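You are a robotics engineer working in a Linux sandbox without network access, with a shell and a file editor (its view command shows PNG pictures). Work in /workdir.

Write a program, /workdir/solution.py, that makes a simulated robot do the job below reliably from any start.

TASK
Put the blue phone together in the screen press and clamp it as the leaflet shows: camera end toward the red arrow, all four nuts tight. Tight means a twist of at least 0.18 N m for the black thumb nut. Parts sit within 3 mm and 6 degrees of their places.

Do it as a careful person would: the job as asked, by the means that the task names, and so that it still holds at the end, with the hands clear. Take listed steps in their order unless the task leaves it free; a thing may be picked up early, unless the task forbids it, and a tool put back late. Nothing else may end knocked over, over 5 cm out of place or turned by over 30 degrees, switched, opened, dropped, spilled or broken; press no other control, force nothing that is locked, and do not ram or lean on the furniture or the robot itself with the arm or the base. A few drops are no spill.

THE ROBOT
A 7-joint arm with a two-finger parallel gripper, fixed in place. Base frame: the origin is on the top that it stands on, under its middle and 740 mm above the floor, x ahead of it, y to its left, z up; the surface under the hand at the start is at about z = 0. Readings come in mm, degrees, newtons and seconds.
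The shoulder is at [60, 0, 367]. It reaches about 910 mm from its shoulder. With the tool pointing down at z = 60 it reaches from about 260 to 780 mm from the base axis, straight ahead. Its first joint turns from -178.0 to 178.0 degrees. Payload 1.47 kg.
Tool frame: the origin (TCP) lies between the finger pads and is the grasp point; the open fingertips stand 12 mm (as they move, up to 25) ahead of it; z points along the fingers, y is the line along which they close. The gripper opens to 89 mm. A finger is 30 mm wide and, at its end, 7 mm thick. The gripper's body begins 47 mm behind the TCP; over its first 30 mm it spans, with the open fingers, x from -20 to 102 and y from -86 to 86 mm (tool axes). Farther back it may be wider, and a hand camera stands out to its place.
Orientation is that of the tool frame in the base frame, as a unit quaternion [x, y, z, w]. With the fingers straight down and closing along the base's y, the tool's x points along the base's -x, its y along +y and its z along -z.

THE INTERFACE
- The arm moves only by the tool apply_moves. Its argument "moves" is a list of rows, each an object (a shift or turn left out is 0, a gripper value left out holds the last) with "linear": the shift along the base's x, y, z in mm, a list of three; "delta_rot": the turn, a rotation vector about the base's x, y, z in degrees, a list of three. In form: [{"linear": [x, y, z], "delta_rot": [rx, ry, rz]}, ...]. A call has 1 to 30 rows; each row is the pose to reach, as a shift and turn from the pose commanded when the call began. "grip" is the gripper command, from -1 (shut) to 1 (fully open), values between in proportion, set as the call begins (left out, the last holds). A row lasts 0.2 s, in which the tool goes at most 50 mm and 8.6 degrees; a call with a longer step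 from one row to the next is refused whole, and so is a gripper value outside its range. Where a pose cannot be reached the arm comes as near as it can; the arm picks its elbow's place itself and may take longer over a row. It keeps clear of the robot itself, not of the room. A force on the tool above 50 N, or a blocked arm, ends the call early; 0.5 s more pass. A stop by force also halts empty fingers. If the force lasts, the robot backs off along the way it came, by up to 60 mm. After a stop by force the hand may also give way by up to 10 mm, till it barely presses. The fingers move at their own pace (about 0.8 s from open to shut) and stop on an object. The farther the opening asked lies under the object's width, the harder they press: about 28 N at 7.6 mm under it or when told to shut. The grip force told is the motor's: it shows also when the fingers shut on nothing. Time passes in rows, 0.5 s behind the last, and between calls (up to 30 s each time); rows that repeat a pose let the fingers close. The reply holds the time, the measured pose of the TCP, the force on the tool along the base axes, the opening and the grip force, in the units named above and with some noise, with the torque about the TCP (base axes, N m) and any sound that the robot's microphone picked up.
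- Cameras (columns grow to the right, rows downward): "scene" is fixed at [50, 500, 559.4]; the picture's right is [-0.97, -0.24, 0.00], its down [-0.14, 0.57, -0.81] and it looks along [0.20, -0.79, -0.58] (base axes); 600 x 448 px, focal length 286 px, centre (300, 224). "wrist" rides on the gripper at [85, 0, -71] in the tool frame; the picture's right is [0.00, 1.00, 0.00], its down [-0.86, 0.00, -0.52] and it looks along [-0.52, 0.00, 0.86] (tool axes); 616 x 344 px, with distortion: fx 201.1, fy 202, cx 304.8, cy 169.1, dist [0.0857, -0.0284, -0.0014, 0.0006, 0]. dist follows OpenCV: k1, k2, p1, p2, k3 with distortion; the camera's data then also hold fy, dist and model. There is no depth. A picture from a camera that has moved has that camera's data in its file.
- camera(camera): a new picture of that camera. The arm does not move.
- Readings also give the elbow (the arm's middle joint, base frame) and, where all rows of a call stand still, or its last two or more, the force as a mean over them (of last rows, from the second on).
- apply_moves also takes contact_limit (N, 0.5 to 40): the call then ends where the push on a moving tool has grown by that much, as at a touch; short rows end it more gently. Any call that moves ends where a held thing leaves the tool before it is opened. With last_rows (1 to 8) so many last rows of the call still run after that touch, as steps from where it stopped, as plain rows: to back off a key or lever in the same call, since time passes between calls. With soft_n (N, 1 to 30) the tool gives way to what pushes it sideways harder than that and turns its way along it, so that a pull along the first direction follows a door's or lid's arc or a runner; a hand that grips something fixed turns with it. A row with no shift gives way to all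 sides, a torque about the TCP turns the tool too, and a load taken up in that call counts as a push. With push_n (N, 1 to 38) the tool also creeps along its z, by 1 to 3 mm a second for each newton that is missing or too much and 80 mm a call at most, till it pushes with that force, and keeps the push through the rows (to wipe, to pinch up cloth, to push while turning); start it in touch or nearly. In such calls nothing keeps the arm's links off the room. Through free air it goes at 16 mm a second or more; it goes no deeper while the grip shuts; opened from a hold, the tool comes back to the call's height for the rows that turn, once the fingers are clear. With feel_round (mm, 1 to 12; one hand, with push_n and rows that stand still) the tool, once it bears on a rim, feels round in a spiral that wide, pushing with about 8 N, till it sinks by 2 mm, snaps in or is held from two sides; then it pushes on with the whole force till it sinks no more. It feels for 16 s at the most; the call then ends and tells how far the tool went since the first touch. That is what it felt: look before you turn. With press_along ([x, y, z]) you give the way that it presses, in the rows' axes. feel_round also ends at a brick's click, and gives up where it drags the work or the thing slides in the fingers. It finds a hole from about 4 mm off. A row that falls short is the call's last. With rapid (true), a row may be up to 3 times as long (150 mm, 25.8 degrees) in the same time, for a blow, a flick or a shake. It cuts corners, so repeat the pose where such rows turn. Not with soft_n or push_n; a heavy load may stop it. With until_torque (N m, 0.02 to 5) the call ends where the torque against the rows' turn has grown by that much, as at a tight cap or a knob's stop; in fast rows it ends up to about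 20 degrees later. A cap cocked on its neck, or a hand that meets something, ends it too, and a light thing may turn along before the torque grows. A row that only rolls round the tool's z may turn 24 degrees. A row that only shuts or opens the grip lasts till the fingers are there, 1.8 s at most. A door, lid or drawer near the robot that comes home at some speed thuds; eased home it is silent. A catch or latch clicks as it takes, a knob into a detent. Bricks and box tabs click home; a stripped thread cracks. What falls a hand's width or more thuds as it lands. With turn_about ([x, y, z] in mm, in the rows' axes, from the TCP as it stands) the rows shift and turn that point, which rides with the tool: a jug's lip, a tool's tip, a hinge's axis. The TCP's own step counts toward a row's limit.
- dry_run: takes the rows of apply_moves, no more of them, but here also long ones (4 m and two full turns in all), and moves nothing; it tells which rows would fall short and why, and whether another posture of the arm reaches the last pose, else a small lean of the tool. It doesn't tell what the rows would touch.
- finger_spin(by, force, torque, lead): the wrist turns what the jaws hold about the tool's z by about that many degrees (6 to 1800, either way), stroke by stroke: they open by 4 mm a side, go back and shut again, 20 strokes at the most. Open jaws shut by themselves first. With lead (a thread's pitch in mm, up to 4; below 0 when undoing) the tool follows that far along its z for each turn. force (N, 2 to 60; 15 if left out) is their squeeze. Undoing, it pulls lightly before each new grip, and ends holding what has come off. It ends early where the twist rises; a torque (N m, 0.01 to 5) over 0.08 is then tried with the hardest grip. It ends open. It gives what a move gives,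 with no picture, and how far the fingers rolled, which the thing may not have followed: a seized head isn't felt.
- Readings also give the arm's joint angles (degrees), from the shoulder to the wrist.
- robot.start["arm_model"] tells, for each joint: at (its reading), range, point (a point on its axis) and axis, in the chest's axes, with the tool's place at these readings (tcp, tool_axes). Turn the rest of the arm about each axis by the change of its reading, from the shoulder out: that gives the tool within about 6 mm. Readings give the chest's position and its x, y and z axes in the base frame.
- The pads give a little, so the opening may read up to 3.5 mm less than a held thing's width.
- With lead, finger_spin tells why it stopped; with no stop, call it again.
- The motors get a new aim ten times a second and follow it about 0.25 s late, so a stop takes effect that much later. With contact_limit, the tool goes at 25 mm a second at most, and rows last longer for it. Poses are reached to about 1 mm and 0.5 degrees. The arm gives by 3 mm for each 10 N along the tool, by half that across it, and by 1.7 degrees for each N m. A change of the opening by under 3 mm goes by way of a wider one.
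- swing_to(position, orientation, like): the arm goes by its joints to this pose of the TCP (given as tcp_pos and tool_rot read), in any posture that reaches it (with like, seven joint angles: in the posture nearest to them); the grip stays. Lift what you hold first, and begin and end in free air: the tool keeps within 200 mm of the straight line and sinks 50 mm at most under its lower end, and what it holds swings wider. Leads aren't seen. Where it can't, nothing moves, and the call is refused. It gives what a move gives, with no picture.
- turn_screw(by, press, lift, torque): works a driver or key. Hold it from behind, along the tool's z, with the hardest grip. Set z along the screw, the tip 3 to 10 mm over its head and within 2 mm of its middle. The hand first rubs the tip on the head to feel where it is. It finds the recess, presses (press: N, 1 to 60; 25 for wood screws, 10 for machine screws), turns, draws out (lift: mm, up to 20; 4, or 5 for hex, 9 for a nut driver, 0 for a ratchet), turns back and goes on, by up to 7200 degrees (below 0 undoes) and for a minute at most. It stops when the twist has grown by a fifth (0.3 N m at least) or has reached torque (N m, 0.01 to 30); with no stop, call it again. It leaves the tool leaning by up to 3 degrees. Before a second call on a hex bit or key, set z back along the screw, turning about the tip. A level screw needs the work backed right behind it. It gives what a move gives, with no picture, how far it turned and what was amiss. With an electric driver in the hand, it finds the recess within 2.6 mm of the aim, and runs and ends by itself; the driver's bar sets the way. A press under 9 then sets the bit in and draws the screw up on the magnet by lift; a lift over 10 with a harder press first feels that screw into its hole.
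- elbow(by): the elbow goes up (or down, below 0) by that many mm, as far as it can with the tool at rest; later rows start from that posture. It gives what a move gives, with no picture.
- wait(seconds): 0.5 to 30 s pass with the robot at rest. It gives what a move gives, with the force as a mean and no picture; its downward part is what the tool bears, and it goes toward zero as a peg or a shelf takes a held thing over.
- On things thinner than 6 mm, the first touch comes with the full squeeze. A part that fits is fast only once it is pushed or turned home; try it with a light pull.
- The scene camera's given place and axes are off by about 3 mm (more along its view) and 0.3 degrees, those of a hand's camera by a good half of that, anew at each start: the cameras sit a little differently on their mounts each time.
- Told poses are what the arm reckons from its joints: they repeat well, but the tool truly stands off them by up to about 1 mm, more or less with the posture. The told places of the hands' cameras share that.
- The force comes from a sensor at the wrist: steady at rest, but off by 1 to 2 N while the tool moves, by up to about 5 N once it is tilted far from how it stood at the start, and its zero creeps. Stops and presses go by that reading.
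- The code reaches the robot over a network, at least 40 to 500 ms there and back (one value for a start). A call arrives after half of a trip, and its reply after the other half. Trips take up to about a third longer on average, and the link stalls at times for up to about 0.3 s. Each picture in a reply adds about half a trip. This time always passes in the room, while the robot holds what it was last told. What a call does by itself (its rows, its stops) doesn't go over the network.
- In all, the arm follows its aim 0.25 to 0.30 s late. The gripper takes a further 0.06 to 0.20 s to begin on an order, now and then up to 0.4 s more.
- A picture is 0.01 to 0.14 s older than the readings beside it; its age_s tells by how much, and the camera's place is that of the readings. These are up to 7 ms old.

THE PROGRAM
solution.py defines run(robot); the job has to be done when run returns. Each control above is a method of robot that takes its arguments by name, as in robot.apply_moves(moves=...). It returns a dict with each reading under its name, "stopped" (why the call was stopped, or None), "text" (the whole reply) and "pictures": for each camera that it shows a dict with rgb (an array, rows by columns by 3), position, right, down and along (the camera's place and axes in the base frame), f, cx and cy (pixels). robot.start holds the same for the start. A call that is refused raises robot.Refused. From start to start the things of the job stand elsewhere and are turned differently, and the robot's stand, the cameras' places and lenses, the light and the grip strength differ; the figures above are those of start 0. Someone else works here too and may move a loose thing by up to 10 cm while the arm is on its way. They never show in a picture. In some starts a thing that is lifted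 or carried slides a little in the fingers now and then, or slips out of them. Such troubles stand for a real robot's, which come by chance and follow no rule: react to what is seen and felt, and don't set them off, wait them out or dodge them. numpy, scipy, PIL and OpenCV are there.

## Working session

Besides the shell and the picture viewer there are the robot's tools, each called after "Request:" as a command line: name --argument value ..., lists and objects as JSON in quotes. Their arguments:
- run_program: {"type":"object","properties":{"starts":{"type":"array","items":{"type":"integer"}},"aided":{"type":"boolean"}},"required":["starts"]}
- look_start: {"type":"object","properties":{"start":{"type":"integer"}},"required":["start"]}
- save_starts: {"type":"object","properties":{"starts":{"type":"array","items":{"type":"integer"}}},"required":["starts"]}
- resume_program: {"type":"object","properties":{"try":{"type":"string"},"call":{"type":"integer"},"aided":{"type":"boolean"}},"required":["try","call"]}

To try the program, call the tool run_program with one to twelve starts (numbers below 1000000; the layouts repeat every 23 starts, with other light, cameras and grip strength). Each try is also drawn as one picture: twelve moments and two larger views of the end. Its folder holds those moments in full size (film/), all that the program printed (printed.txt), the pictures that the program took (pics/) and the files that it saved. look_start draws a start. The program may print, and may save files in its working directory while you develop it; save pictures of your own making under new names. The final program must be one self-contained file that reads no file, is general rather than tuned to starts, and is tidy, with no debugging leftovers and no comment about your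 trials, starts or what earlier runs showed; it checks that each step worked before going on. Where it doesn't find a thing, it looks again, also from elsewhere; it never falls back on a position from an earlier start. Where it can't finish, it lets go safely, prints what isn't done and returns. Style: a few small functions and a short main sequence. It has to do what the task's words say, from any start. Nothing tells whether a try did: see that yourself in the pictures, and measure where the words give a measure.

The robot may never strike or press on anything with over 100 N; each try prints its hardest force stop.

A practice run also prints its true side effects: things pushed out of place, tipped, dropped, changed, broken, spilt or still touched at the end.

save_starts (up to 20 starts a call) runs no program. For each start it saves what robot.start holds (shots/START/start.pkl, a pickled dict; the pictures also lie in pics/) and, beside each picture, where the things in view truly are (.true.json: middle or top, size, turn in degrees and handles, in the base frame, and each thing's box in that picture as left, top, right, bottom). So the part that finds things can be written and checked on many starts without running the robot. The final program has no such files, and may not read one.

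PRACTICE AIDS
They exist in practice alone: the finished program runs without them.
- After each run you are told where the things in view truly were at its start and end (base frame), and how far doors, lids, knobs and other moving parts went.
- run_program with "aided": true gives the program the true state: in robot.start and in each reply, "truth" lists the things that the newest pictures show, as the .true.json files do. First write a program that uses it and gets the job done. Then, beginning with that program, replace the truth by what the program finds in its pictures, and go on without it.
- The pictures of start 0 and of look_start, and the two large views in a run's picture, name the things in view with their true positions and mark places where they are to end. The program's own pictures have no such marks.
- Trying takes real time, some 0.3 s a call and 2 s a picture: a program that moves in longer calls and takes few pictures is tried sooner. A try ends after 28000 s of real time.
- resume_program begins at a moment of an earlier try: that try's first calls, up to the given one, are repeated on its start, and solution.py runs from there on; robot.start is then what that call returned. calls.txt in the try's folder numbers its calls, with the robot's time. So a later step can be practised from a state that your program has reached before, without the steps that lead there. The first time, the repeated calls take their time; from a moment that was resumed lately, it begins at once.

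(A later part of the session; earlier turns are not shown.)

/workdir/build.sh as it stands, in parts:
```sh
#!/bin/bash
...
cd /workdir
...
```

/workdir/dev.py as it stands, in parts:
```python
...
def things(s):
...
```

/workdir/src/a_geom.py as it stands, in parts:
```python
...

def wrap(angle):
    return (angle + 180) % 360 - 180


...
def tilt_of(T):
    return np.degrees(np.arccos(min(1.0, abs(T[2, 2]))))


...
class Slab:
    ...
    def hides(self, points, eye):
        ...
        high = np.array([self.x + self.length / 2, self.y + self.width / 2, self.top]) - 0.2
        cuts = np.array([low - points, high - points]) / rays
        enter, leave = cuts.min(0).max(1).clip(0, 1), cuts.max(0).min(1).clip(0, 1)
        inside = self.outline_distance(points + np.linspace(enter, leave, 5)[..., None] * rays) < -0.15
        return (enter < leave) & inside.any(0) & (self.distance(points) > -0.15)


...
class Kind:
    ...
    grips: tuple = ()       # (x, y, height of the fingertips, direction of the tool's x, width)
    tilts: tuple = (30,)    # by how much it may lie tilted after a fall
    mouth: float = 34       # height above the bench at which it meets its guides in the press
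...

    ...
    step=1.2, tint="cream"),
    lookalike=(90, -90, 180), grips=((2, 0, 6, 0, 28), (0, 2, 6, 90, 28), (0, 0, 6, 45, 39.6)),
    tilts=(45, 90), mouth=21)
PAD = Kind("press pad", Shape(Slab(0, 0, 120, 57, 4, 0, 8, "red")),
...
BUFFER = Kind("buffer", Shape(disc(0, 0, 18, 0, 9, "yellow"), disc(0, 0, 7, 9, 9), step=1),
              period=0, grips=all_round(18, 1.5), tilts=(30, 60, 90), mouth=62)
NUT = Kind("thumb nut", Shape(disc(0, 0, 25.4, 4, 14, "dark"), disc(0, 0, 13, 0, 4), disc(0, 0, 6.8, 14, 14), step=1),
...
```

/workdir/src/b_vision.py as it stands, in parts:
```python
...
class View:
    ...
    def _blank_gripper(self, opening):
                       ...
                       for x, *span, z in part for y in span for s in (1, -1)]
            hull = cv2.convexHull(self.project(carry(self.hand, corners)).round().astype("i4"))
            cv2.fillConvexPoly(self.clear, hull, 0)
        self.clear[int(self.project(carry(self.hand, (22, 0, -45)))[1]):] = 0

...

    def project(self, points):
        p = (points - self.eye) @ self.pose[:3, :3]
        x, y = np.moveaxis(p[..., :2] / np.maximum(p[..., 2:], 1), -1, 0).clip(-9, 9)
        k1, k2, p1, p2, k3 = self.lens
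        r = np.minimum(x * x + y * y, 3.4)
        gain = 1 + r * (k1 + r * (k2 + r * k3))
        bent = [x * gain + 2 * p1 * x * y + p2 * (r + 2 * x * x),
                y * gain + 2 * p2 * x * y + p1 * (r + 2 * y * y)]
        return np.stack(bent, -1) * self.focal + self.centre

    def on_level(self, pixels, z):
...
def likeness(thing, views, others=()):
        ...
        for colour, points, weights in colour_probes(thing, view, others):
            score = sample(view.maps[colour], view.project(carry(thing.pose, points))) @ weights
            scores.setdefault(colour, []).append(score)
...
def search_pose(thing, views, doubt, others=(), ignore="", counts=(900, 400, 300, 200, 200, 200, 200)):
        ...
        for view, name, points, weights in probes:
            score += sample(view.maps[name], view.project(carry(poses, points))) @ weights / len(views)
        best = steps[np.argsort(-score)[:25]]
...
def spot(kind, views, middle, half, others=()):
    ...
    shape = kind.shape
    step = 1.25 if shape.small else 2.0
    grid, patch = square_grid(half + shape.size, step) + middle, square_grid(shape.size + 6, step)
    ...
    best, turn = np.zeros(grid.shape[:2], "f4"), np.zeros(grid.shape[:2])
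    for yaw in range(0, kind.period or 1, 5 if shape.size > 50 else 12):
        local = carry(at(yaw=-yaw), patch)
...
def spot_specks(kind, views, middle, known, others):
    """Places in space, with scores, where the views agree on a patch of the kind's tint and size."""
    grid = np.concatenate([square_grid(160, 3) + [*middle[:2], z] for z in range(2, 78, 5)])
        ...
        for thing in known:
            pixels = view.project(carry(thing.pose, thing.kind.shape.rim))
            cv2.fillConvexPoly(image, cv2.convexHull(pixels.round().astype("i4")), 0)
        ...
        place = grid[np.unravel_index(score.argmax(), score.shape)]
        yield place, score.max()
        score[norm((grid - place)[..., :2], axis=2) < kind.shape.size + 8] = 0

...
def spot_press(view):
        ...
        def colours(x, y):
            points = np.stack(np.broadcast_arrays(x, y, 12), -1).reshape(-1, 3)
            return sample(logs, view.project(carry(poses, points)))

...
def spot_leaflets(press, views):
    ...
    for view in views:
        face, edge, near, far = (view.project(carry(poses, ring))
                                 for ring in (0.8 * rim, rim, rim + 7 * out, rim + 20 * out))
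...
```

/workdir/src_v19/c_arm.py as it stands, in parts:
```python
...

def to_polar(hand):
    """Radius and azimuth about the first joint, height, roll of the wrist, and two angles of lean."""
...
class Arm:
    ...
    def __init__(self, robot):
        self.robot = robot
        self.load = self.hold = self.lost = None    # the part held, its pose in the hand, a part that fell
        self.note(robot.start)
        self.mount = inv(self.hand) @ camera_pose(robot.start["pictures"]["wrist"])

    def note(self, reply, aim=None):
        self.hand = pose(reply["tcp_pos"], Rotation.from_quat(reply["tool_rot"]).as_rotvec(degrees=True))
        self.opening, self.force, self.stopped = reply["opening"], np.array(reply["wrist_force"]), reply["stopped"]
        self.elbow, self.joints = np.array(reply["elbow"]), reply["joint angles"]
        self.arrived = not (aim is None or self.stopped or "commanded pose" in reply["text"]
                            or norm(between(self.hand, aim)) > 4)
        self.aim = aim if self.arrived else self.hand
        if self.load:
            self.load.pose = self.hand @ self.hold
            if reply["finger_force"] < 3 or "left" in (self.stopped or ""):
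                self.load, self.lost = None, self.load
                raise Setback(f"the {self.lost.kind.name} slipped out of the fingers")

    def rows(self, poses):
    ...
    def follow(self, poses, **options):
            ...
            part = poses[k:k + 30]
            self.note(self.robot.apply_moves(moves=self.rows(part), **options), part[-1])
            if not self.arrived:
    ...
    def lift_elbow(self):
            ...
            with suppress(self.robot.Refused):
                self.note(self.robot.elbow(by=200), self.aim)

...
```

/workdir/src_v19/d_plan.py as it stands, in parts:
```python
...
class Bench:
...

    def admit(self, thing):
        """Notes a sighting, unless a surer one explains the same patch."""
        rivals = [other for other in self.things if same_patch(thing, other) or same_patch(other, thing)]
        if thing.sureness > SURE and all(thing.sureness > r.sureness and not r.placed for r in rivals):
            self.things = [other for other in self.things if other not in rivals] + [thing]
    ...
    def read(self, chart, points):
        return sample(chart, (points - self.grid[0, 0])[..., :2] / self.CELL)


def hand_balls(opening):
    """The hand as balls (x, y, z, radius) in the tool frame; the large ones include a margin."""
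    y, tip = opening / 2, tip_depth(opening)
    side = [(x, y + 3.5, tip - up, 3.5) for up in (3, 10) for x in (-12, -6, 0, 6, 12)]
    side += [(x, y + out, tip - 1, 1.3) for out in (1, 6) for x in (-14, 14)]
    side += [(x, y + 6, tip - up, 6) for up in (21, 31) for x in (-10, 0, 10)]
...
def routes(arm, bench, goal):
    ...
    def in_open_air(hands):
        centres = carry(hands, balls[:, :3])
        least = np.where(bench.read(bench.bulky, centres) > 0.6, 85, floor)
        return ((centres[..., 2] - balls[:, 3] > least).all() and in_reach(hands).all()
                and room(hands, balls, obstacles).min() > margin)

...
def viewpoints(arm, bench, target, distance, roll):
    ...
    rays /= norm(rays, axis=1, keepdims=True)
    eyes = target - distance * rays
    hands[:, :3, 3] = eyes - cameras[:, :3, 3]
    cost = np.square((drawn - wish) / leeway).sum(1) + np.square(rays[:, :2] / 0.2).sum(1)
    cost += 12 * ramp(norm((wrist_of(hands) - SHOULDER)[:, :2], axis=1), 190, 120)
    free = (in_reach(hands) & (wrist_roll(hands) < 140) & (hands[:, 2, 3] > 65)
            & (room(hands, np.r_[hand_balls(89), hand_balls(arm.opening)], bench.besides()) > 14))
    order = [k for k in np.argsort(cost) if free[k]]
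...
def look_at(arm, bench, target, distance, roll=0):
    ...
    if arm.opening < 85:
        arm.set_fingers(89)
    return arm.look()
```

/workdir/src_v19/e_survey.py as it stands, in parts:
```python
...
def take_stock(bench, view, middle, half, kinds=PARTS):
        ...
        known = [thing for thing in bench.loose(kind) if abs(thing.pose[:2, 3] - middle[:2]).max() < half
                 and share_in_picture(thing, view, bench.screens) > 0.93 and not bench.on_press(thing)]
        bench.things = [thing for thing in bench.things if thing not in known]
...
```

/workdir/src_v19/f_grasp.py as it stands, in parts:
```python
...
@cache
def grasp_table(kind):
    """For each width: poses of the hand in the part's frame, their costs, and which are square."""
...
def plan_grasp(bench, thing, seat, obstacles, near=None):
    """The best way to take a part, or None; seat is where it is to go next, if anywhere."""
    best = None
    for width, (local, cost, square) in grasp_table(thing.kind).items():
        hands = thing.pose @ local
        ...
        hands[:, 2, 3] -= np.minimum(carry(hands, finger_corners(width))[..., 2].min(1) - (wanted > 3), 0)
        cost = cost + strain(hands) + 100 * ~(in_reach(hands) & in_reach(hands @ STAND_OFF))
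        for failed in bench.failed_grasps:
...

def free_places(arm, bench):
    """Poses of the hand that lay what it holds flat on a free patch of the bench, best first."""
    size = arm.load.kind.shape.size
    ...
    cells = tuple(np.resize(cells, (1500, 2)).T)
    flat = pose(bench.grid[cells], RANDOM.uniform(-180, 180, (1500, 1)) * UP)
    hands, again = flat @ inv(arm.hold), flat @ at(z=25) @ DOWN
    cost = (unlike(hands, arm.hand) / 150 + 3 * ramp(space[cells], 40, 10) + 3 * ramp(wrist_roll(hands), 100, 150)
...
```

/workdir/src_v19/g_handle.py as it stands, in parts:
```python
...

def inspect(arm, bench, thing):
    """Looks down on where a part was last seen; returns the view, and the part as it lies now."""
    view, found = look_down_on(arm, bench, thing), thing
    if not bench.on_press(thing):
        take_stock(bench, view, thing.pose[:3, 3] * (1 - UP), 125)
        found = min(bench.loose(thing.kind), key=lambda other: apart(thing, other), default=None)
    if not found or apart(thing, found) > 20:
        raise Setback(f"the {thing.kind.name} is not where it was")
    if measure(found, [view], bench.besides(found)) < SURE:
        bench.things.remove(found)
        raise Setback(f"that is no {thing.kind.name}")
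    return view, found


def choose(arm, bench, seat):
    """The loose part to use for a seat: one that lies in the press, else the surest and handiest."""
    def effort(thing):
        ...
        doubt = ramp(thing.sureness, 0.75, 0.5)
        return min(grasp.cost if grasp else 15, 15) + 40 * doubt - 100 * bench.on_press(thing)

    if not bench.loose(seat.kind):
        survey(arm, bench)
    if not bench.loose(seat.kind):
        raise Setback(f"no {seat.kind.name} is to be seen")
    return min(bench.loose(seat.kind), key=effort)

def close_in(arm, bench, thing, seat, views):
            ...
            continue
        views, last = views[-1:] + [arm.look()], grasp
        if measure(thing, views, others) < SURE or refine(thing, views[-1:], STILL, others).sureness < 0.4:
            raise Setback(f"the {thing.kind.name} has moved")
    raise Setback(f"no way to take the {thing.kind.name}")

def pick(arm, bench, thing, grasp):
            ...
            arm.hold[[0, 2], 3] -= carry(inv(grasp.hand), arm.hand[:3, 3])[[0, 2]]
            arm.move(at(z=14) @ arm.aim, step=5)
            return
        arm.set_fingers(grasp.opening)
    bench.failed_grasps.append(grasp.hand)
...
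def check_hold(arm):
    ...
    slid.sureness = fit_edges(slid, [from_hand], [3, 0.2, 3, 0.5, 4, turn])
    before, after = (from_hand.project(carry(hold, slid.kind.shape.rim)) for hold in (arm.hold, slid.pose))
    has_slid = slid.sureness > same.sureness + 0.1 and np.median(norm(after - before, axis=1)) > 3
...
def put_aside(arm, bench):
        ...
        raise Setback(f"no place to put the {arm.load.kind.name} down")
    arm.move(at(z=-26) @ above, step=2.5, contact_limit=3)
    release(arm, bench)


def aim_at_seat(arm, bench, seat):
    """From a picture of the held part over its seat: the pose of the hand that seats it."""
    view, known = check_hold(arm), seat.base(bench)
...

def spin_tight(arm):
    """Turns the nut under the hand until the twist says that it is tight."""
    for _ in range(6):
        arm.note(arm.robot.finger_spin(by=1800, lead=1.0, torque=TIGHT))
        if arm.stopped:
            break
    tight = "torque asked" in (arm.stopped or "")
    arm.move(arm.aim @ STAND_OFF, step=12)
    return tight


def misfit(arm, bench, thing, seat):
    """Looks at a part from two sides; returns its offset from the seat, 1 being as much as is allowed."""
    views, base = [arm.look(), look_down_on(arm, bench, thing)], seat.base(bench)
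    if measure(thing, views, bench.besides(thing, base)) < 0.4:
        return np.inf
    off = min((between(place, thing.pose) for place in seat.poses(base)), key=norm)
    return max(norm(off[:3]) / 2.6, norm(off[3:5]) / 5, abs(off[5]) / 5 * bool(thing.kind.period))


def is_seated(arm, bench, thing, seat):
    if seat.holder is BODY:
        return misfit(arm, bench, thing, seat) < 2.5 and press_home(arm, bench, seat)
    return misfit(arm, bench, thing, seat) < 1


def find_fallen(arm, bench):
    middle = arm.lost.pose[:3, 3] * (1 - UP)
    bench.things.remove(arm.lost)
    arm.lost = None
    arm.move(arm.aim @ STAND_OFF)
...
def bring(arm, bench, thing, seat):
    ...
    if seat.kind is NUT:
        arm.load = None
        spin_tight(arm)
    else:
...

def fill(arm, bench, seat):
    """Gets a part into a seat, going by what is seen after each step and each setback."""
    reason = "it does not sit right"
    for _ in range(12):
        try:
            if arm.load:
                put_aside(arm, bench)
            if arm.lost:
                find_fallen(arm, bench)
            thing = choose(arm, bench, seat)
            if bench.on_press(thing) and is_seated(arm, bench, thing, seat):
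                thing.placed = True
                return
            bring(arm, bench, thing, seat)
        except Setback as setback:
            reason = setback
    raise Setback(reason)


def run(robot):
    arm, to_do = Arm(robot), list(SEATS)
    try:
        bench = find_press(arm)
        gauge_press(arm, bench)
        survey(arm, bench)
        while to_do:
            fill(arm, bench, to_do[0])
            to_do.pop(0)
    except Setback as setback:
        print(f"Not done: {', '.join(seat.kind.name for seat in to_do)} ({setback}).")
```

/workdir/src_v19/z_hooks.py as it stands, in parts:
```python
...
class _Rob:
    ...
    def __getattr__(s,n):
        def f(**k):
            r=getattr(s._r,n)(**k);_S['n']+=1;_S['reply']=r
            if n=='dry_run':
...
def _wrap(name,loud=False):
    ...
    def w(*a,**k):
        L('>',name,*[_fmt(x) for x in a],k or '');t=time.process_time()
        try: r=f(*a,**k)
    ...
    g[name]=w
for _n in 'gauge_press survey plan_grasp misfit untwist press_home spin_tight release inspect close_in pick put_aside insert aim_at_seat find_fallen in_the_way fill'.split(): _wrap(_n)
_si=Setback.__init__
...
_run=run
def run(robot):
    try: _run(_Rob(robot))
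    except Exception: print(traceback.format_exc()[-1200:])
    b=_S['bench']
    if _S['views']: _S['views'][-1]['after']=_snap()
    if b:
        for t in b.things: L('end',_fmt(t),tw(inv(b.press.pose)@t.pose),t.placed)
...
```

```bash
cd /workdir && python3 t13.py 017_start7 block 380,-48,26 163 205; cat > e1.py <<'EOF'
from ed import *
# ---- arm
sub('''        self.load = self.hold = self.lost = None    # the part held, its pose in the hand, a part that fell
''','''        self.load = self.hold = None    # the part held, and its pose in the hand
''')
sub('''def to_polar(hand):''','''class Lost(Setback):
    """A part is not where it was thought to be."""

    def __init__(self, thing, what):
        super().__init__(f"the {thing.kind.name} {what}")
        self.thing = thing


def to_polar(hand):''')
sub('''    def note(self, reply, aim=None):
''','''    def note(self, reply, way=()):
        """Takes in the readings after a move along that way."""
''')
sub('''        self.arrived = not (aim is None or self.stopped or "commanded pose" in reply["text"]
                            or norm(between(self.hand, aim)) > 4)
        self.aim = aim if self.arrived else self.hand
''','''        self.arrived = not (len(way) == 0 or self.stopped or "commanded pose" in reply["text"]
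                            or norm(between(self.hand, way[-1])) > 4)
        self.aim = way[-1] if self.arrived else self.hand
''')
sub('''                self.load, self.lost = None, self.load
                raise Setback(f"the {self.lost.kind.name} slipped out of the fingers")
''','''                thing, self.load = self.load, None
                if len(way):    # a slip shows some rows after it began
                    thing.pose = way[max(0, unlike(np.array(way), self.hand).argmin() - 3)] @ self.hold
                self.set_fingers(self.opening)
                raise Lost(thing, "slipped out of the fingers")
''')
sub("**options), part[-1])","**options), part)")
sub("self.note(self.robot.elbow(by=200), self.aim)","self.note(self.robot.elbow(by=200), [self.aim])")
put('unlike','')
sub('''def wrap(angle):
    return (angle + 180) % 360 - 180
''','''def unlike(poses, other):
    """How much poses differ, counting a degree like a millimetre."""
    return norm((poses - other)[..., :3, :] * [40, 40, 40, 1], axis=(-2, -1))
''')
sub("np.arccos(min(1.0, abs(T[2, 2]))))","np.arccos(T[..., 2, 2].clip(-1, 1)))")
# ---- plan
sub('''        return sample(chart, (points - self.grid[0, 0])[..., :2] / self.CELL)
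''','''        return sample(chart, (points - self.grid[0, 0])[..., :2] / self.CELL)

    def clears(self, hands, balls, floor):
        """For each pose of the hand, whether it keeps above that floor, and higher over bulky clutter."""
        centres = carry(hands, balls[:, :3])
        least = np.where(self.read(self.bulky, centres) > 0.6, 85, floor)
        return (centres[..., 2] - balls[:, 3] > least).all(1)
''')
sub('''        centres = carry(hands, balls[:, :3])
        least = np.where(bench.read(bench.bulky, centres) > 0.6, 85, floor)
        return ((centres[..., 2] - balls[:, 3] > least).all() and in_reach(hands).all()
''','''        return (bench.clears(hands, balls, floor).all() and in_reach(hands).all()
''')
sub('''    eyes = target - distance * rays
''','''    farther = RANDOM.choice([0, 0, 25, 50], len(rays))
    eyes = target - (distance + farther[:, None]) * rays
''')
sub("np.square(rays[:, :2] / 0.2).sum(1)\n","np.square(rays[:, :2] / 0.2).sum(1) + farther / 12\n")
sub('''    free = (in_reach(hands) & (wrist_roll(hands) < 140) & (hands[:, 2, 3] > 65)
            & (room(hands, np.r_[hand_balls(89), hand_balls(arm.opening)], bench.besides()) > 14))''','''    balls = np.r_[hand_balls(89), hand_balls(arm.opening)]
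    free = (in_reach(hands) & (wrist_roll(hands) < 140) & bench.clears(hands, balls, 43)
            & (room(hands, balls, bench.besides()) > 14))''')
sub('''        arm.set_fingers(89)
    return arm.look()
''','''        arm.set_fingers(89)
    return arm.look()


def look_round(arm, bench, target, distance):
    """Views of a place from three sides, as far as the arm gets there."""
    views = []
    for yaw in RANDOM.uniform(0, 120) + np.array([0, 120, 240, 60, 180, 300]):
        with suppress(Setback):
            if len(views) < 3:
                views.append(look_at(arm, bench, carry(at(*target, yaw), (0.45 * distance, 0, 0)), distance))
    return views
''')
# ---- survey
sub("> 0.93 and not bench.on_press(thing)]","> 0.93 and not bench.astray(thing)]")
sub('''    def admit(self, thing):''','''    def astray(self, thing):
        return thing.tumbled or thing.pose[2, 3] > 14 or self.on_press(thing)

    def admit(self, thing):''')
sub("thing.sureness > r.sureness and not r.placed for r in rivals","thing.sureness > r.sureness and not self.astray(r) for r in rivals")
put('survey','''
def lookouts(bench):
    """Places that cover the bench round the press, in the order of a sweep."""
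    steps = np.arange(-2, 3) * 155
    places = np.array([(x, y, 0) for row, x in enumerate(steps) for y in steps[::(-1) ** row]])
    return carry(bench.press.pose, places + RANDOM.uniform(-15, 15, places.shape) * (1 - UP))


def survey(arm, bench):
    """Looks over the whole bench and notes the parts and the clutter on it."""
    views = []
    for place in lookouts(bench):
        with suppress(Setback):
            views.append(look_at(arm, bench, place, 280))
            take_stock(bench, views[-1], place, 150)
    bench.map_clutter(views)


def search_near(arm, bench, kind, place, tried):
    """A part of this kind that is not yet on the list, lying anyhow near a place; or None."""
    views = look_round(arm, bench, place * (1 - UP), 250)
    known = [thing for thing in bench.things if thing.kind.shape.tint == kind.shape.tint
             and thing.sureness > 0.55 * (not thing.placed) and (thing.kind.shape.small or not thing.placed)]
    specks = [speck for speck, _ in spot_specks(kind, views, place, known, bench.fixed)
              if bench.read(bench.clutter, speck[None]) < 0.6 and all(norm(speck - old) > 20 for old in tried)]
    for speck in specks[:2]:
        tried.append(speck)
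        views = look_round(arm, bench, speck, 130 + 1.2 * kind.shape.size) or views
        thing = find_attitude(kind, speck, views, bench.besides())
        if tilt_of(thing.pose) < 12:
            thing.tumbled = False
            measure(thing, views, bench.besides())
        if thing.sureness > SURE:
            return thing
    return None


def search(arm, bench, kind, start):
    """Looks for a part that is missing, from the likeliest place outward."""
    tried = []
    for place in [start, *sorted(lookouts(bench)[::2], key=lambda place: norm(place - start))]:
        thing = search_near(arm, bench, kind, place, tried if place is not start else [])
        if thing:
            bench.things.append(thing)
            return thing
    raise Setback(f"no {kind.name} is to be seen")
''')
EOF
python3 e1.py
```

```text
[array([ 35.98,  -3.67, 227.88])]
[(array([378., -47.,   2.]), np.float64(0.21)), (array([ 432., -167.,   12.]), np.float64(0.17)), (array([ 432., -134.,   77.]), np.float64(0.12))] 0.36055970191955566
0.6840911559805354 [-11.  99.   7.] [380.23 -47.62   4.26] 4.79752779006958
```

View /workdir/tmp/a.png

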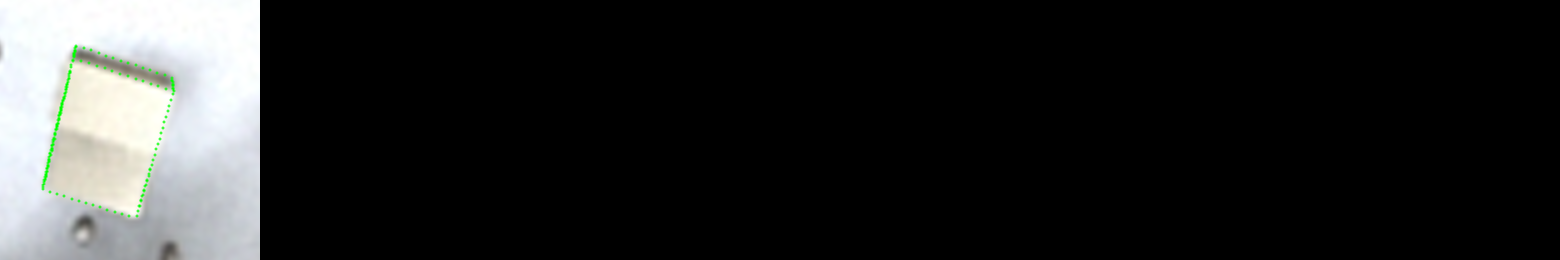

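```bash
cd /workdir && cat > e1.py <<'EOF'
from ed import *
sub('''"""Places in space, with scores, where the views''','''"""Places in space, the likeliest first, where the views''')
sub("        yield place, score.max()\n","        yield place\n")
put('search_near','''
def search_near(arm, bench, kind, place):
    """Looks round a place for a part that is not on the list, lying anyhow, and notes it."""
    views = look_round(arm, bench, place * (1 - UP), 250)
    known = [thing for thing in bench.things
             if thing.kind.shape.tint == kind.shape.tint and (thing.kind.shape.small or not thing.placed)]
    specks = spot_specks(kind, views, place, known, bench.fixed) if views else ()
    for speck in islice((speck for speck in specks if bench.read(bench.clutter, speck[None]) < 0.6), 2):
        close_views = look_round(arm, bench, speck, 130 + 1.2 * kind.shape.size) or views
        thing = find_attitude(kind, speck, close_views, bench.besides())
        if tilt_of(thing.pose) < 12:
            thing.tumbled = False
            measure(thing, close_views, bench.besides())
        if thing.sureness > SURE:
            return bench.things.append(thing)
    for view in views:
        take_stock(bench, view, place * (1 - UP), 160, [kind])
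''')
put('search','''
def search(arm, bench, kind):
    """Goes over the bench again, from the press outward, until a part of this kind turns up."""
    places = sorted(lookouts(bench)[::2], key=lambda place: norm(bench.press.local(place)))
    for place in places + list(lookouts(bench)[1::2]):
        search_near(arm, bench, kind, place)
        if bench.loose(kind):
            return
    raise Setback(f"no {kind.name} is to be seen")
''')
sub('''    tilts: tuple = (30,) ''','''    reversible: bool = False
    tilts: tuple = (30,) ''')
sub("tilts=(45, 90),","reversible=True, tilts=(45, 90),")
sub("tilts=(30, 60, 90),","reversible=True, tilts=(30, 60, 90),")
put('grasp_table','''
def excess_pitch(kind, pitch):
    """How far from flat a part held at this pitch is let go, as the hand has to stay off the bench."""
    period = 180 if kind.reversible else 360
    pitch = (pitch - 10 + period / 2) % period - period / 2
    return pitch - np.clip(pitch, -46, 46)


def slants(kind, tumbled):
    """Rows of roll, pitch and sideways shift of the fingers on a part, with a cost."""
    if tumbled:
        return [(roll, pitch, shift, abs(roll) / 3 + abs(excess_pitch(kind, pitch)) / 12 + abs(shift) / 8)
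                for roll, pitch, shift in product((0, 12, -12), range(-176, 180, 8), (0, 8, -8))]
    level = [(0, shift, (shift / 10) ** 2) for shift in (0, 4, -4, 8, -8, 11.5, -11.5)]
    steep = [(s * pitch, -s * shift, pitch / 10) for s, pitch, shift in product((1, -1), range(4, 49, 4), (0, 7, 12))]
    return [(roll, pitch, shift, cost + abs(roll) / 3) for roll in (0, 7, -7, 14, -14, 21, -21)
            for pitch, shift, cost in level + steep if not (roll and pitch % 12)]


@cache
def grasp_table(kind, tumbled):
    """For each width: poses of the hand in the part's frame, their costs, and which are square."""
    roll, pitch, shift, cost = np.array(slants(kind, tumbled)).T
    slanted = DOWN @ pose(turn=np.outer(roll, (1, 0, 0))) @ pose(turn=np.outer(pitch, (0, 1, 0)))
    square, table = (roll == 0) & (pitch == 0) & ((shift == 0) | (kind is not NUT)), {}
    for (x, y, bite, direction, width), flip in product(kind.grips, (0, 180)):
        height = (kind.shape.slabs[0].foot + kind.shape.height) / 2 if tumbled else bite
        local = (at(x, y, height, direction + flip) @ slanted
                 @ pose(np.outer(shift, (-1, 0, 0)) + (3 * tumbled - tip_depth(width)) * UP))
        balls = np.r_[hand_balls(width + 6), hand_balls(width + 12)]
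        fits = (kind.shape.distance(carry(local, balls[:, :3])) - balls[:, 3]).min(1) > -0.3
        on_corners = bool(kind.period and direction % 90)
        extra = (np.hypot(x, y) / 25) ** 2 + 2 * on_corners
        table.setdefault(width, []).append((local[fits], cost[fits] + extra, square[fits]))
    return {width: [np.concatenate(column) for column in zip(*rows)] for width, rows in table.items()}
''')
sub("in grasp_table(thing.kind).items():","in grasp_table(thing.kind, thing.tumbled and thing.kind.shape.small).items():")
sub("cost = cost + strain(hands) + 100","cost = cost + strain(hands) + thing.tumbled * (180 - tilt_of(hands)) / 40\n        cost += 100")
sub('''    best = None
    for width, (local''','''    best, seat = None, None if thing.tumbled else seat
    for width, (local''')
sub("        on_corners = bool(kind.period and direction % 90)\n        extra = (np.hypot(x, y) / 25) ** 2 + 2 * on_corners\n        table.setdefault(width, []).append((local[fits], cost[fits] + extra, square[fits]))",
"        table.setdefault(width, []).append((local[fits], cost[fits] + (x * x + y * y) / 625, square[fits]))")
sub("in product(kind.grips, (0, 180)):\n        height","in product(kind.grips + kind.spare_grips * tumbled, (0, 180)):\n        height")
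sub("grips=((2, 0, 6, 0, 28), (0, 2, 6, 90, 28), (0, 0, 6, 45, 39.6)),","grips=((2, 0, 6, 0, 28), (0, 2, 6, 90, 28)), spare_grips=((0, 0, 6, 45, 39.6),),")
sub('''    reversible: bool = False
''','''    spare_grips: tuple = ()     # further grips for a part that has fallen over
    reversible: bool = False
''')
sub('''    flat = pose(bench.grid[cells], RANDOM.uniform(-180, 180, (1500, 1)) * UP)
    hands, again = flat @ inv(arm.hold), flat @ at(z=25) @ DOWN''','''    flat = pose(bench.grid[cells], RANDOM.uniform(-180, 180, (1500, 1)) * UP)
    hands, again = flat @ laying_hand(arm.load.kind, arm.hold), flat @ at(z=25) @ DOWN''')
sub('''def free_places(arm, bench):
    """Poses of the hand that lay what it holds flat on''','''def laying_hand(kind, hold):
    """The pose of the hand that sets a part held like this down at the origin, as flat as it can."""
    hand = DOWN @ inv(hold) if kind.reversible and hold[2, 2] > 0.18 * hold[0, 2] else inv(hold)
    pitch = np.degrees(np.arctan2(hand[2, 0], -hand[2, 2]))
    hand = pose(turn=-excess_pitch(kind, pitch) * hand[:3, 1]) @ hand
    return at(z=-carry(hand @ hold, kind.shape.rim)[:, 2].min()) @ hand


def free_places(arm, bench):
    """Poses of the hand that lay what it holds on''')
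put('inspect','''
def inspect(arm, bench, thing):
    """Looks down on where a part was last seen; returns the view, and the part as it lies now."""
    view, found, count = look_down_on(arm, bench, thing), thing, len(bench.loose(thing.kind))
    if not bench.astray(thing):
        take_stock(bench, view, thing.pose[:3, 3] * (1 - UP), 125)
        found = min(bench.loose(thing.kind), key=lambda other: apart(thing, other), default=None)
    if found and apart(thing, found) < 20:
        if measure(found, [view], bench.besides(found)) > SURE:
            return view, found
        bench.things.remove(found)
    if len(bench.loose(thing.kind)) < count and (thing.sureness > 0.62 or bench.astray(thing)):
        raise Lost(thing, "is gone")
    raise Setback(f"the {thing.kind.name} is not where it seemed to be")
''')
sub('''    if not bench.loose(seat.kind):
        survey(arm, bench)
    if not bench.loose(seat.kind):
        raise Setback(f"no {seat.kind.name} is to be seen")
''','')
sub('''"""The loose part to use for a seat: one that lies in the press, else''','''"""The loose part to use for a seat: one that has gone astray, else''')
sub("- 100 * bench.on_press(thing)","- 100 * bench.astray(thing)")
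sub('''        views, last = views[-1:] + [arm.look()], grasp
        if measure(thing, views, others) < SURE or refine(thing, views[-1:], STILL, others).sureness < 0.4:
            raise Setback(f"the {thing.kind.name} has moved")
''','''        views, last, now = views[-1:] + [arm.look()], grasp, copy(thing)
        if min(measure(now, views, others), refine(now, views[-1:], STILL, others).sureness) < 0.4:
            bench.failed_grasps.append(grasp.hand)
            raise Setback(f"the {thing.kind.name} has moved")
        thing.pose = now.pose
''')
sub('''            arm.move(at(z=14) @ arm.aim, step=5)
            return
        arm.set_fingers(grasp.opening)''','''            if arm.move(at(z=14) @ arm.aim, step=5, contact_limit=12):
                return
        arm.load = None
        arm.set_fingers(grasp.opening)''')
sub('''    arm.move(at(z=-26) @ above, step=2.5, contact_limit=3)
    release(arm, bench)
''','''    arm.move(at(z=-26) @ above, step=2.5, contact_limit=3)
    thing = arm.load
    release(arm, bench)
    if thing.tumbled:
        raise Lost(thing, "may have toppled")
''')
put('spin_tight','''
def spin_tight(arm):
    """Turns the nut under the hand until the twist says that it is tight; returns whether it does."""
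    arm.load, lowest = None, arm.hand[2, 3] - 8
    for _ in range(5):
        arm.note(arm.robot.finger_spin(by=1800, lead=1.0, torque=TIGHT))
        if arm.stopped or arm.hand[2, 3] < lowest:
            break
    tight = "torque asked" in (arm.stopped or "")
    clear = arm.aim @ STAND_OFF
    arm.follow([*line(arm.aim, clear, 12), *line(clear, nudge(clear, [0, 0, 0, 0, 0, arm.joints[6]]), 12)])
    arm.lift_elbow()
    return tight


def tighten(arm, bench, seat):
    """Puts the fingers round a nut that is on its post, and turns it tight."""
    hands = seat_hands(bench, seat, inv(at(z=3 + tip_depth(26)) @ DOWN), 26)
    arm.set_fingers(38)
    above = travel(arm, bench, hands[:3] @ STAND_OFF, then=inv(STAND_OFF))
    return above is not None and arm.move(above @ inv(STAND_OFF), step=4, contact_limit=4) and spin_tight(arm)
''')
put('is_seated','''
def is_seated(arm, bench, thing, seat):
    """Whether the part is in its seat; one that is nearly there is helped in."""
    off = misfit(arm, bench, thing, seat)
    if seat.holder is BODY:
        return off < 2.5 and press_home(arm, bench, seat)
    if seat.kind is NUT and 1 < off < 2.2:
        return tighten(arm, bench, seat) and misfit(arm, bench, thing, seat) < 1
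    return off < 1
''')
put('find_fallen','')
sub('''        arm.load = None
        spin_tight(arm)''','''        spin_tight(arm)''')
put('fill','''
def fill(arm, bench, seat):
    """Gets a part into a seat, going by what is seen after each step and each setback."""
    reason = "it does not sit right"
    for _ in range(16):
        if not bench.loose(seat.kind):
            search(arm, bench, seat.kind)
        try:
            if arm.load:
                put_aside(arm, bench)
            thing = choose(arm, bench, seat)
            if bench.on_press(thing) and not thing.tumbled and is_seated(arm, bench, thing, seat):
                thing.placed = True
                return
            bring(arm, bench, thing, seat)
        except Lost as lost:
            reason, bench.things = lost, [thing for thing in bench.things if thing is not lost.thing]
            search_near(arm, bench, lost.thing.kind, lost.thing.pose[:3, 3])
        except (Setback, arm.robot.Refused) as setback:
            reason = setback
    raise Setback(reason)


def check_nut(arm, bench, seat):
    """Tries a nut once more, now that the others bear on the plate too."""
    for _ in range(3):
        with suppress(Setback, arm.robot.Refused):
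            if tighten(arm, bench, seat):
                return
    raise Setback("a nut does not come tight")


def withdraw(arm, bench):
    """Lays down what is still held, and takes the hand away from the work."""
    for _ in range(3):
        with suppress(Setback):
            if arm.load:
                put_aside(arm, bench)
    with suppress(Setback):
        if arm.load:
            arm.move(at(z=-arm.aim[2, 3]) @ arm.aim, step=4, contact_limit=3)
            release(arm, bench)
        look_at(arm, bench, bench.press.pose[:3, 3], 320)
''')
put('run','''
def run(robot):
    arm, bench = Arm(robot), None
    steps = [(fill, seat, f"fit a {seat.kind.name}") for seat in SEATS]
    steps += [(check_nut, seat, "try a nut for tightness") for seat in SEATS if seat.kind is NUT]
    try:
        bench = find_press(arm)
        gauge_press(arm, bench)
        survey(arm, bench)
        while steps:
            action, seat, _ = steps[0]
            action(arm, bench, seat)
            steps.pop(0)
        print("The phone is assembled and clamped.")
    except (Setback, robot.Refused) as setback:
        print(f"Stopped: {setback}. Not done: {', '.join(name for _, _, name in steps)}.")
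    if bench:
        withdraw(arm, bench)
''')
s=open('/workdir/src/z_hooks.py').read()
s=s.replace("find_fallen","search_near search find_attitude tighten")
open('/workdir/src/z_hooks.py','w').write(s)
EOF
python3 e1.py; grep -n "wrap(" src/[a-y]*.py; echo 'def wrap(a): return (a+180)%360-180' >> off.py; ./build.sh
cat > t14.py <<'EOF'
from lv import *
import cProfile,pstats
run='019_start1';a,b,_=restore(run,150)
def go():
  for m in state(run)['views'][14:39:3]:
    v=getview(run,m);mid=v.on_level(np.array([[305.,110]]),0)[0];take_stock(b,v,mid,150)
cProfile.run('go()','tmp/p');pstats.Stats('tmp/p').sort_stats('cumtime').print_stats(18)
EOF
python3 t14.py | tail -24 | cut -c1-130
```

```text
1688 solution.py
   Ordered by: cumulative time
   List reduced from 367 to 18 due to restriction <18>

   ncalls  tottime  percall  cumtime  percall filename:lineno(function)
        1    0.000    0.000   60.988   60.988 {built-in method builtins.exec}
        1    0.000    0.000   60.988   60.988 <string>:1(<module>)
        1    0.001    0.001   60.988   60.988 /workdir/t14.py:4(go)
        9    0.005    0.001   60.866    6.763 src/e_survey.py:50(take_stock)
      166    0.006    0.000   38.838    0.234 src/b_vision.py:271(measure)
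      381    0.011    0.000   38.818    0.102 src/b_vision.py:261(refine)
      381    0.653    0.002   29.188    0.077 src/b_vision.py:208(search_pose)
      260    0.377    0.001   21.034    0.081 src/b_vision.py:241(spot)
    28855   19.106    0.001   20.848    0.001 src/b_vision.py:76(project)
     5850   12.773    0.002   12.773    0.002 {filter2D}
     4713    0.131    0.000   10.733    0.002 src/b_vision.py:93(shows)
     4713    1.029    0.000    9.883    0.002 src/b_vision.py:32(in_sight)
    18433    0.067    0.000    8.679    0.000 src/a_geom.py:167(hides)
    38883    2.059    0.000    8.629    0.000 src/a_geom.py:114(hides)
      381    0.111    0.000    8.493    0.022 src/b_vision.py:171(fit_edges)
     2667    0.099    0.000    7.619    0.003 src/b_vision.py:158(edge_equations)
     3048    0.038    0.000    5.669    0.002 src/b_vision.py:152(seen_edges)
      144    0.074    0.001    5.434    0.038 src/b_vision.py:230(mosaic)
```

```bash
cd /workdir && cat > e1.py <<'EOF'
from ed import *
sub('''        p = (points - self.eye) @ self.pose[:3, :3]
        x, y = np.moveaxis(p[..., :2] / np.maximum(p[..., 2:], 1), -1, 0).clip(-9, 9)
        k1, k2, p1, p2, k3 = self.lens
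        r = np.minimum(x * x + y * y, 3.4)
        gain = 1 + r * (k1 + r * (k2 + r * k3))
        bent = [x * gain + 2 * p1 * x * y + p2 * (r + 2 * x * x),
                y * gain + 2 * p2 * x * y + p1 * (r + 2 * y * y)]
        return np.stack(bent, -1) * self.focal + self.centre
''','''        """Pixels of points that are given in a frame, or in each of a stack of frames."""
        T = np.moveaxis(inv(self.pose) @ frame, -2, 0)[:3].astype("f4")
        x, y, z = T[..., :3] @ np.reshape(points, (-1, 3)).T.astype("f4") + T[..., 3:]
        x, y = (x / np.maximum(z, 1)).clip(-9, 9), (y / np.maximum(z, 1)).clip(-9, 9)
        k1, k2, p1, p2, k3, fx, fy, cx, cy = np.r_[self.lens, self.focal, self.centre].astype("f4")
        r = np.minimum(x * x + y * y, 3.4)
        gain = 1 + r * (k1 + r * (k2 + r * k3)) + 2 * p1 * y + 2 * p2 * x
        pixels = np.stack([fx * (x * gain + p2 * r) + cx, fy * (y * gain + p1 * r) + cy], -1)
        return pixels.reshape(frame.shape[:-2] + np.shape(points)[:-1] + (2,))
''')
sub("def project(self, points):","def project(self, points, frame=np.eye(4)):")
sub("view.project(carry(poses, points))) @ weights / len(views)","view.project(points, poses)) @ weights / len(views)")
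sub("sample(logs, view.project(carry(poses, points)))","sample(logs, view.project(points, poses))")
sub("view.project(carry(poses, ring))","view.project(ring, poses)")
sub("view.project(carry(thing.pose, points))) @ weights","view.project(points, thing.pose)) @ weights")
sub("view.project(carry(thing.pose, thing.kind.shape.rim))","view.project(thing.kind.shape.rim, thing.pose)")
sub("self.project(carry(self.hand, corners))","self.project(corners, self.hand)")
sub("self.project(carry(self.hand, (22, 0, -45)))","self.project((22, 0, -45), self.hand)")
sub("from_hand.project(carry(hold, slid.kind.shape.rim))","from_hand.project(slid.kind.shape.rim, hold)")
sub('''        cuts = np.array([low - points, high - points]) / rays
        enter, leave = cuts.min(0).max(1).clip(0, 1), cuts.max(0).min(1).clip(0, 1)
        inside = self.outline_distance(points + np.linspace(enter, leave, 5)[..., None] * rays) < -0.15
        return (enter < leave) & inside.any(0) & (self.distance(points) > -0.15)
''','''        a, b = ((low - points) / rays).T.copy(), ((high - points) / rays).T.copy()
        enter, leave = np.minimum(a, b).max(0, initial=0), np.maximum(a, b).min(0, initial=1)
        hit = enter < leave
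        if hit.any():
            path = points[hit] + np.linspace(enter[hit], leave[hit], 5)[..., None] * rays[hit]
            hit[hit] = (self.outline_distance(path) < -0.15).any(0) & (self.distance(points[hit]) > -0.15)
        return hit
''')
sub("step = 1.25 if shape.small else 2.0","step = 1.25 if shape.small else 2.0 if shape.size < 50 else 3.0")
sub("5 if shape.size > 50 else 12","12 if shape.size < 50 else 6")
EOF
python3 e1.py; python3 t14.py | tail -20 | cut -c1-130
```

```text
        1    0.000    0.000   24.461   24.461 {built-in method builtins.exec}
        1    0.000    0.000   24.460   24.460 <string>:1(<module>)
        1    0.001    0.001   24.460   24.460 /workdir/t14.py:4(go)
        9    0.004    0.000   24.373    2.708 src/e_survey.py:50(take_stock)
      162    0.005    0.000   13.549    0.084 src/b_vision.py:272(measure)
      370    0.008    0.000   13.534    0.037 src/b_vision.py:262(refine)
      257    0.196    0.001   10.032    0.039 src/b_vision.py:242(spot)
     5148    7.206    0.001    7.206    0.001 {filter2D}
      370    0.374    0.001    7.187    0.019 src/b_vision.py:209(search_pose)
      370    0.083    0.000    5.739    0.016 src/b_vision.py:172(fit_edges)
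    27975    3.342    0.000    5.328    0.000 src/b_vision.py:76(project)
     2590    0.094    0.000    5.107    0.002 src/b_vision.py:159(edge_equations)
     4572    0.092    0.000    3.658    0.001 src/b_vision.py:94(shows)
     4572    0.796    0.000    3.005    0.001 src/b_vision.py:32(in_sight)
     2960    0.031    0.000    2.903    0.001 src/b_vision.py:153(seen_edges)
    22714    0.043    0.000    2.360    0.000 src/b_vision.py:9(sample)
    22714    2.191    0.000    2.191    0.000 {remap}
    17939    0.050    0.000    1.934    0.000 src/a_geom.py:170(hides)
```

```bash
cd /workdir && cat > t15.py <<'EOF'
import sys;sys.argv='t 019_start2 block 274,-407,9 229 600'.split()
exec(open('t13.py').read())
b.things.append(g)
def rep(g):
    t=time.time();gr=plan_grasp(b,g,SEATS[2],b.besides(g))
    if not gr: print('none');return
    print('cost %.1f tilt %.0f w %.0f op %.0f'%(gr.cost,180-tilt_of(gr.hand),gr.width,gr.opening),gr.hand[:3,3],'camup %.2f'%gr.hand[2,0],'depth',grip_depth(g,gr.hand[None],gr.width),'%.1fs'%(time.time()-t))
    a.hand=a.aim=at(z=14)@gr.hand;a.hold=inv(gr.hand)@g.pose;a.load=g;a.opening=gr.width
    for h in free_places(a,b)[:2]: print('   ',h[:3,3],'tilt %.0f part tilt %.0f'%(180-tilt_of(h),tilt_of(h@a.hold)),'tips %.1f'%carry(h,finger_corners(gr.width))[:,2].min(),'routes',len(list(islice(routes(a,b,at(z=22)@h),2))))
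rep(g)
for k,tl in ((BLOCK,90),(BUFFER,90),(NUT,90),(NUT,180),(NUT,33)):
    T=pose(turn=(tl,0,0));T=at(120,-420,-carry(T,k.shape.rim)[:,2].min(),30)@T
    b.things[-1]=Thing(k,T,tumbled=True);print(k.name,tl);rep(b.things[-1])
EOF
python3 t15.py | tail -28
```

```text
[array([-84.34, -46.37, 250.5 ]), array([-66.08,  -2.79, 270.47]), array([ 80.86, -15.67, 270.63])]Traceback (most recent call last):
  File "/workdir/t15.py", line 2, in <module>
    exec(open('t13.py').read())
    ~~~~^^^^^^^^^^^^^^^^^^^^^^^
  File "<string>", line 10, in <module>
ValueError: too many values to unpack (expected 2)
```

```bash
cd /workdir && sed -i 's/\[(p,round(s,2)) for p,s in sp\[:5\]\]/sp[:3]/; s/(p for p,s in sp)/sp/' t13.py && python3 t15.py | tail -24
```

```text
[array([-84.34, -46.37, 250.5 ]), array([-66.08,  -2.79, 270.47]), array([ 80.86, -15.67, 270.63])]
[array([ 275., -409.,   17.]), array([ 473., -349.,   22.]), array([ 473., -250.,   22.])] 0.46512460708618164
0.7498749768187828 [71. 70. -1.] [ 275.13 -407.49    7.3 ] 4.214950084686279
[array([ 64.3 ,   7.18, 270.05]), array([-109.  ,  -58.81,  250.51]), array([ 81.28,  19.09, 270.49])]
[array([ 275., -409.,   17.]), array([ 473., -349.,   22.]), array([ 473., -238.,   27.])] 0.455291748046875
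0.7772967281290165 [70. 71. -0.] [ 274.77 -407.57    7.9 ] 4.422553539276123Traceback (most recent call last):
  File "/workdir/t15.py", line 10, in <module>
    rep(g)
    ~~~^^^
  File "/workdir/t15.py", line 5, in rep
    t=time.time();gr=plan_grasp(b,g,SEATS[2],b.besides(g))
                     ~~~~~~~~~~^^^^^^^^^^^^^^^^^^^^^^^^^^^
  File "src/f_grasp.py", line 107, in plan_grasp
    for width, (local, cost, square) in grasp_table(thing.kind, thing.tumbled and thing.kind.shape.small).items():
                                        ~~~~~~~~~~~^^^^^^^^^^^^^^^^^^^^^^^^^^^^^^^^^^^^^^^^^^^^^^^^^^^^^^
  File "src/f_grasp.py", line 70, in grasp_table
    for (x, y, bite, direction, width), flip in product(kind.grips + kind.spare_grips * tumbled, (0, 180)):
                                                                     ~~~~~~~~~~~~~~~~~^~~~~~~~~
TypeError: can't multiply sequence by non-int of type 'numpy.bool'
```

```bash
cd /workdir && python3 -c "
from ed import *
sub('max(), self.size < 25','max(), bool(self.size < 25)')" && python3 t15.py | tail -23
```

```text
cost 6.1 tilt 30 w 40 op 52 [ 264.36 -407.67   29.32] camup -0.50 depth [5.5] 0.8s
    [  28.9  -562.17   23.48] tilt 56 part tilt 176 tips -2.3 routes 2
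    [  11.74 -584.1    23.48] tilt 56 part tilt 176 tips -2.3 routes 2
corner block 90
cost 10.6 tilt 2 w 28 op 40 [ 125.88 -430.18   37.76] camup -0.03 depth [5.5] 0.8s
    [  10.09 -411.87   29.98] tilt 56 part tilt 32 tips 3.7 routes 2
    [ -12.4  -520.38   29.98] tilt 56 part tilt 32 tips 3.7 routes 2
buffer 90
cost 11.6 tilt 30 w 18 op 30 [ 113.11 -430.06   30.09] camup -0.03 depth [3.9] 3.5s
    [  68.01 -416.07   21.83] tilt 56 part tilt 32 tips -4.6 routes 2
    [  15.01 -546.16   21.83] tilt 56 part tilt 32 tips -4.6 routes 2
thumb nut 90
cost 8.4 tilt 30 w 26 op 38 [ 115.42 -433.92   31.96] camup -0.03 depth [5.5] 1.0s
    [  -6.39 -424.06   23.46] tilt 56 part tilt 32 tips -2.9 routes 2
    [  58.06 -592.18   23.46] tilt 56 part tilt 32 tips -2.9 routes 2
thumb nut 180
cost 14.7 tilt 28 w 26 op 38 [ 123.2  -420.     29.99] camup -0.47 depth [5.5] 2.7s
    [  33.83 -409.75   18.93] tilt 56 part tilt 96 tips -7.4 routes 2
    [ -41.21 -437.74   18.93] tilt 56 part tilt 96 tips -7.4 routes 2
thumb nut 33
cost 5.6 tilt 23 w 26 op 38 [ 119.81 -432.24   31.27] camup -0.01 depth [5.5] 1.2s
    [  69.02 -426.26   28.96] tilt 24 part tilt 0 tips 0.2 routes 2
    [  61.7  -388.17   28.96] tilt 24 part tilt 0 tips 0.2 routes 2
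```

```bash
cd /workdir && python3 - <<'EOF'
s=open('/workdir/src/z_hooks.py').read()
s=s.replace("            r=getattr(s._r,n)(**k);","            if _S['n']-_S.get('fill',_S['n'])>330: raise RuntimeError('dev cap')\n            r=getattr(s._r,n)(**k);")
s=s.replace("        L('>',name,","        if name=='fill': _S['fill']=_S['n']\n        L('>',name,")
s=s.replace("print(traceback.format_exc()[-1200:])","print(traceback.format_exc()[-500:])")
open('/workdir/src/z_hooks.py','w').write(s)
EOF
./build.sh; python3 - <<'EOF'
import ast,builtins,symtable
src=open('/workdir/solution.py').read()
t=symtable.symtable(src,'s','exec');g={s.get_name() for s in t.get_symbols() if s.is_assigned() or s.is_imported() or s.is_namespace()}|set(dir(builtins))
def walk(t):
    for s in t.get_symbols():
        if s.is_global() and s.get_name() not in g: print('undefined',t.get_name(),s.get_name())
    for c in t.get_children(): walk(c)
walk(t)
EOF
grep -n "\.lost\|\.normal\b\|is_foot" solution.py | grep -v RANDOM; python3 t6.py all 019_start1 019_start2 017_start11
```

```text
1694 solution.py
block 41 s 0.51/0.81 med [ 0.7  -0.06  0.37  0.    0.1 ] max [ 1.87 12.01  1.23  0.01] tilted 0
pad 9 s 0.88/0.95 med [ 0.94 -0.13  0.34  0.    0.02] max [1.52 0.17 0.72 0.01] tilted 0
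buffer 32 s 0.80/0.88 med [ 0.79 -0.53  0.    0.    0.04] max [1.64 0.61 0.   0.  ] tilted 0
body 6 s 0.56/0.66 med [ 1.42 -0.06  0.14  0.    0.16] max [2.12 0.08 0.63 0.  ] tilted 0
nut 13 s 0.63/0.75 med [ 1.22 -0.04  0.    0.    0.06] max [1.95 0.09 0.   0.  ] tilted 0
plate 4 s 0.80/0.81 med [1.07 0.07 0.42 0.   0.09] max [1.7  0.18 0.47 0.01] tilted 0
board/ 4 s 0.64/0.66 med [  1.93  -6.69   1.09 -11.57   0.13] max [ 3.79  8.51  2.76 20.  ] tilted 3
battery/ 2 s 0.71/0.77 med [  1.5   -5.52   0.39 -14.     0.07] max [ 2.43  5.53  0.58 14.  ] tilted 2
screen/ 2 s 0.80/0.83 med [ 1.77 -2.79  0.47 -0.47  0.1 ] max [2.55 2.97 0.49 0.96] tilted 0
battery 4 s 0.30/0.71 med [ 1.53 -0.97  0.21  0.5   0.09] max [2.61 5.15 0.66 6.32] tilted 1
screen 2 s 0.86/0.88 med [ 1.29 -2.94  0.25  1.17  0.12] max [1.68 2.96 0.48 1.59] tilted 0
board 1 s 0.74/0.74 med [ 1.62 -0.54  0.02  0.    0.13] max [1.62 0.54 0.02 0.  ] tilted 0
```

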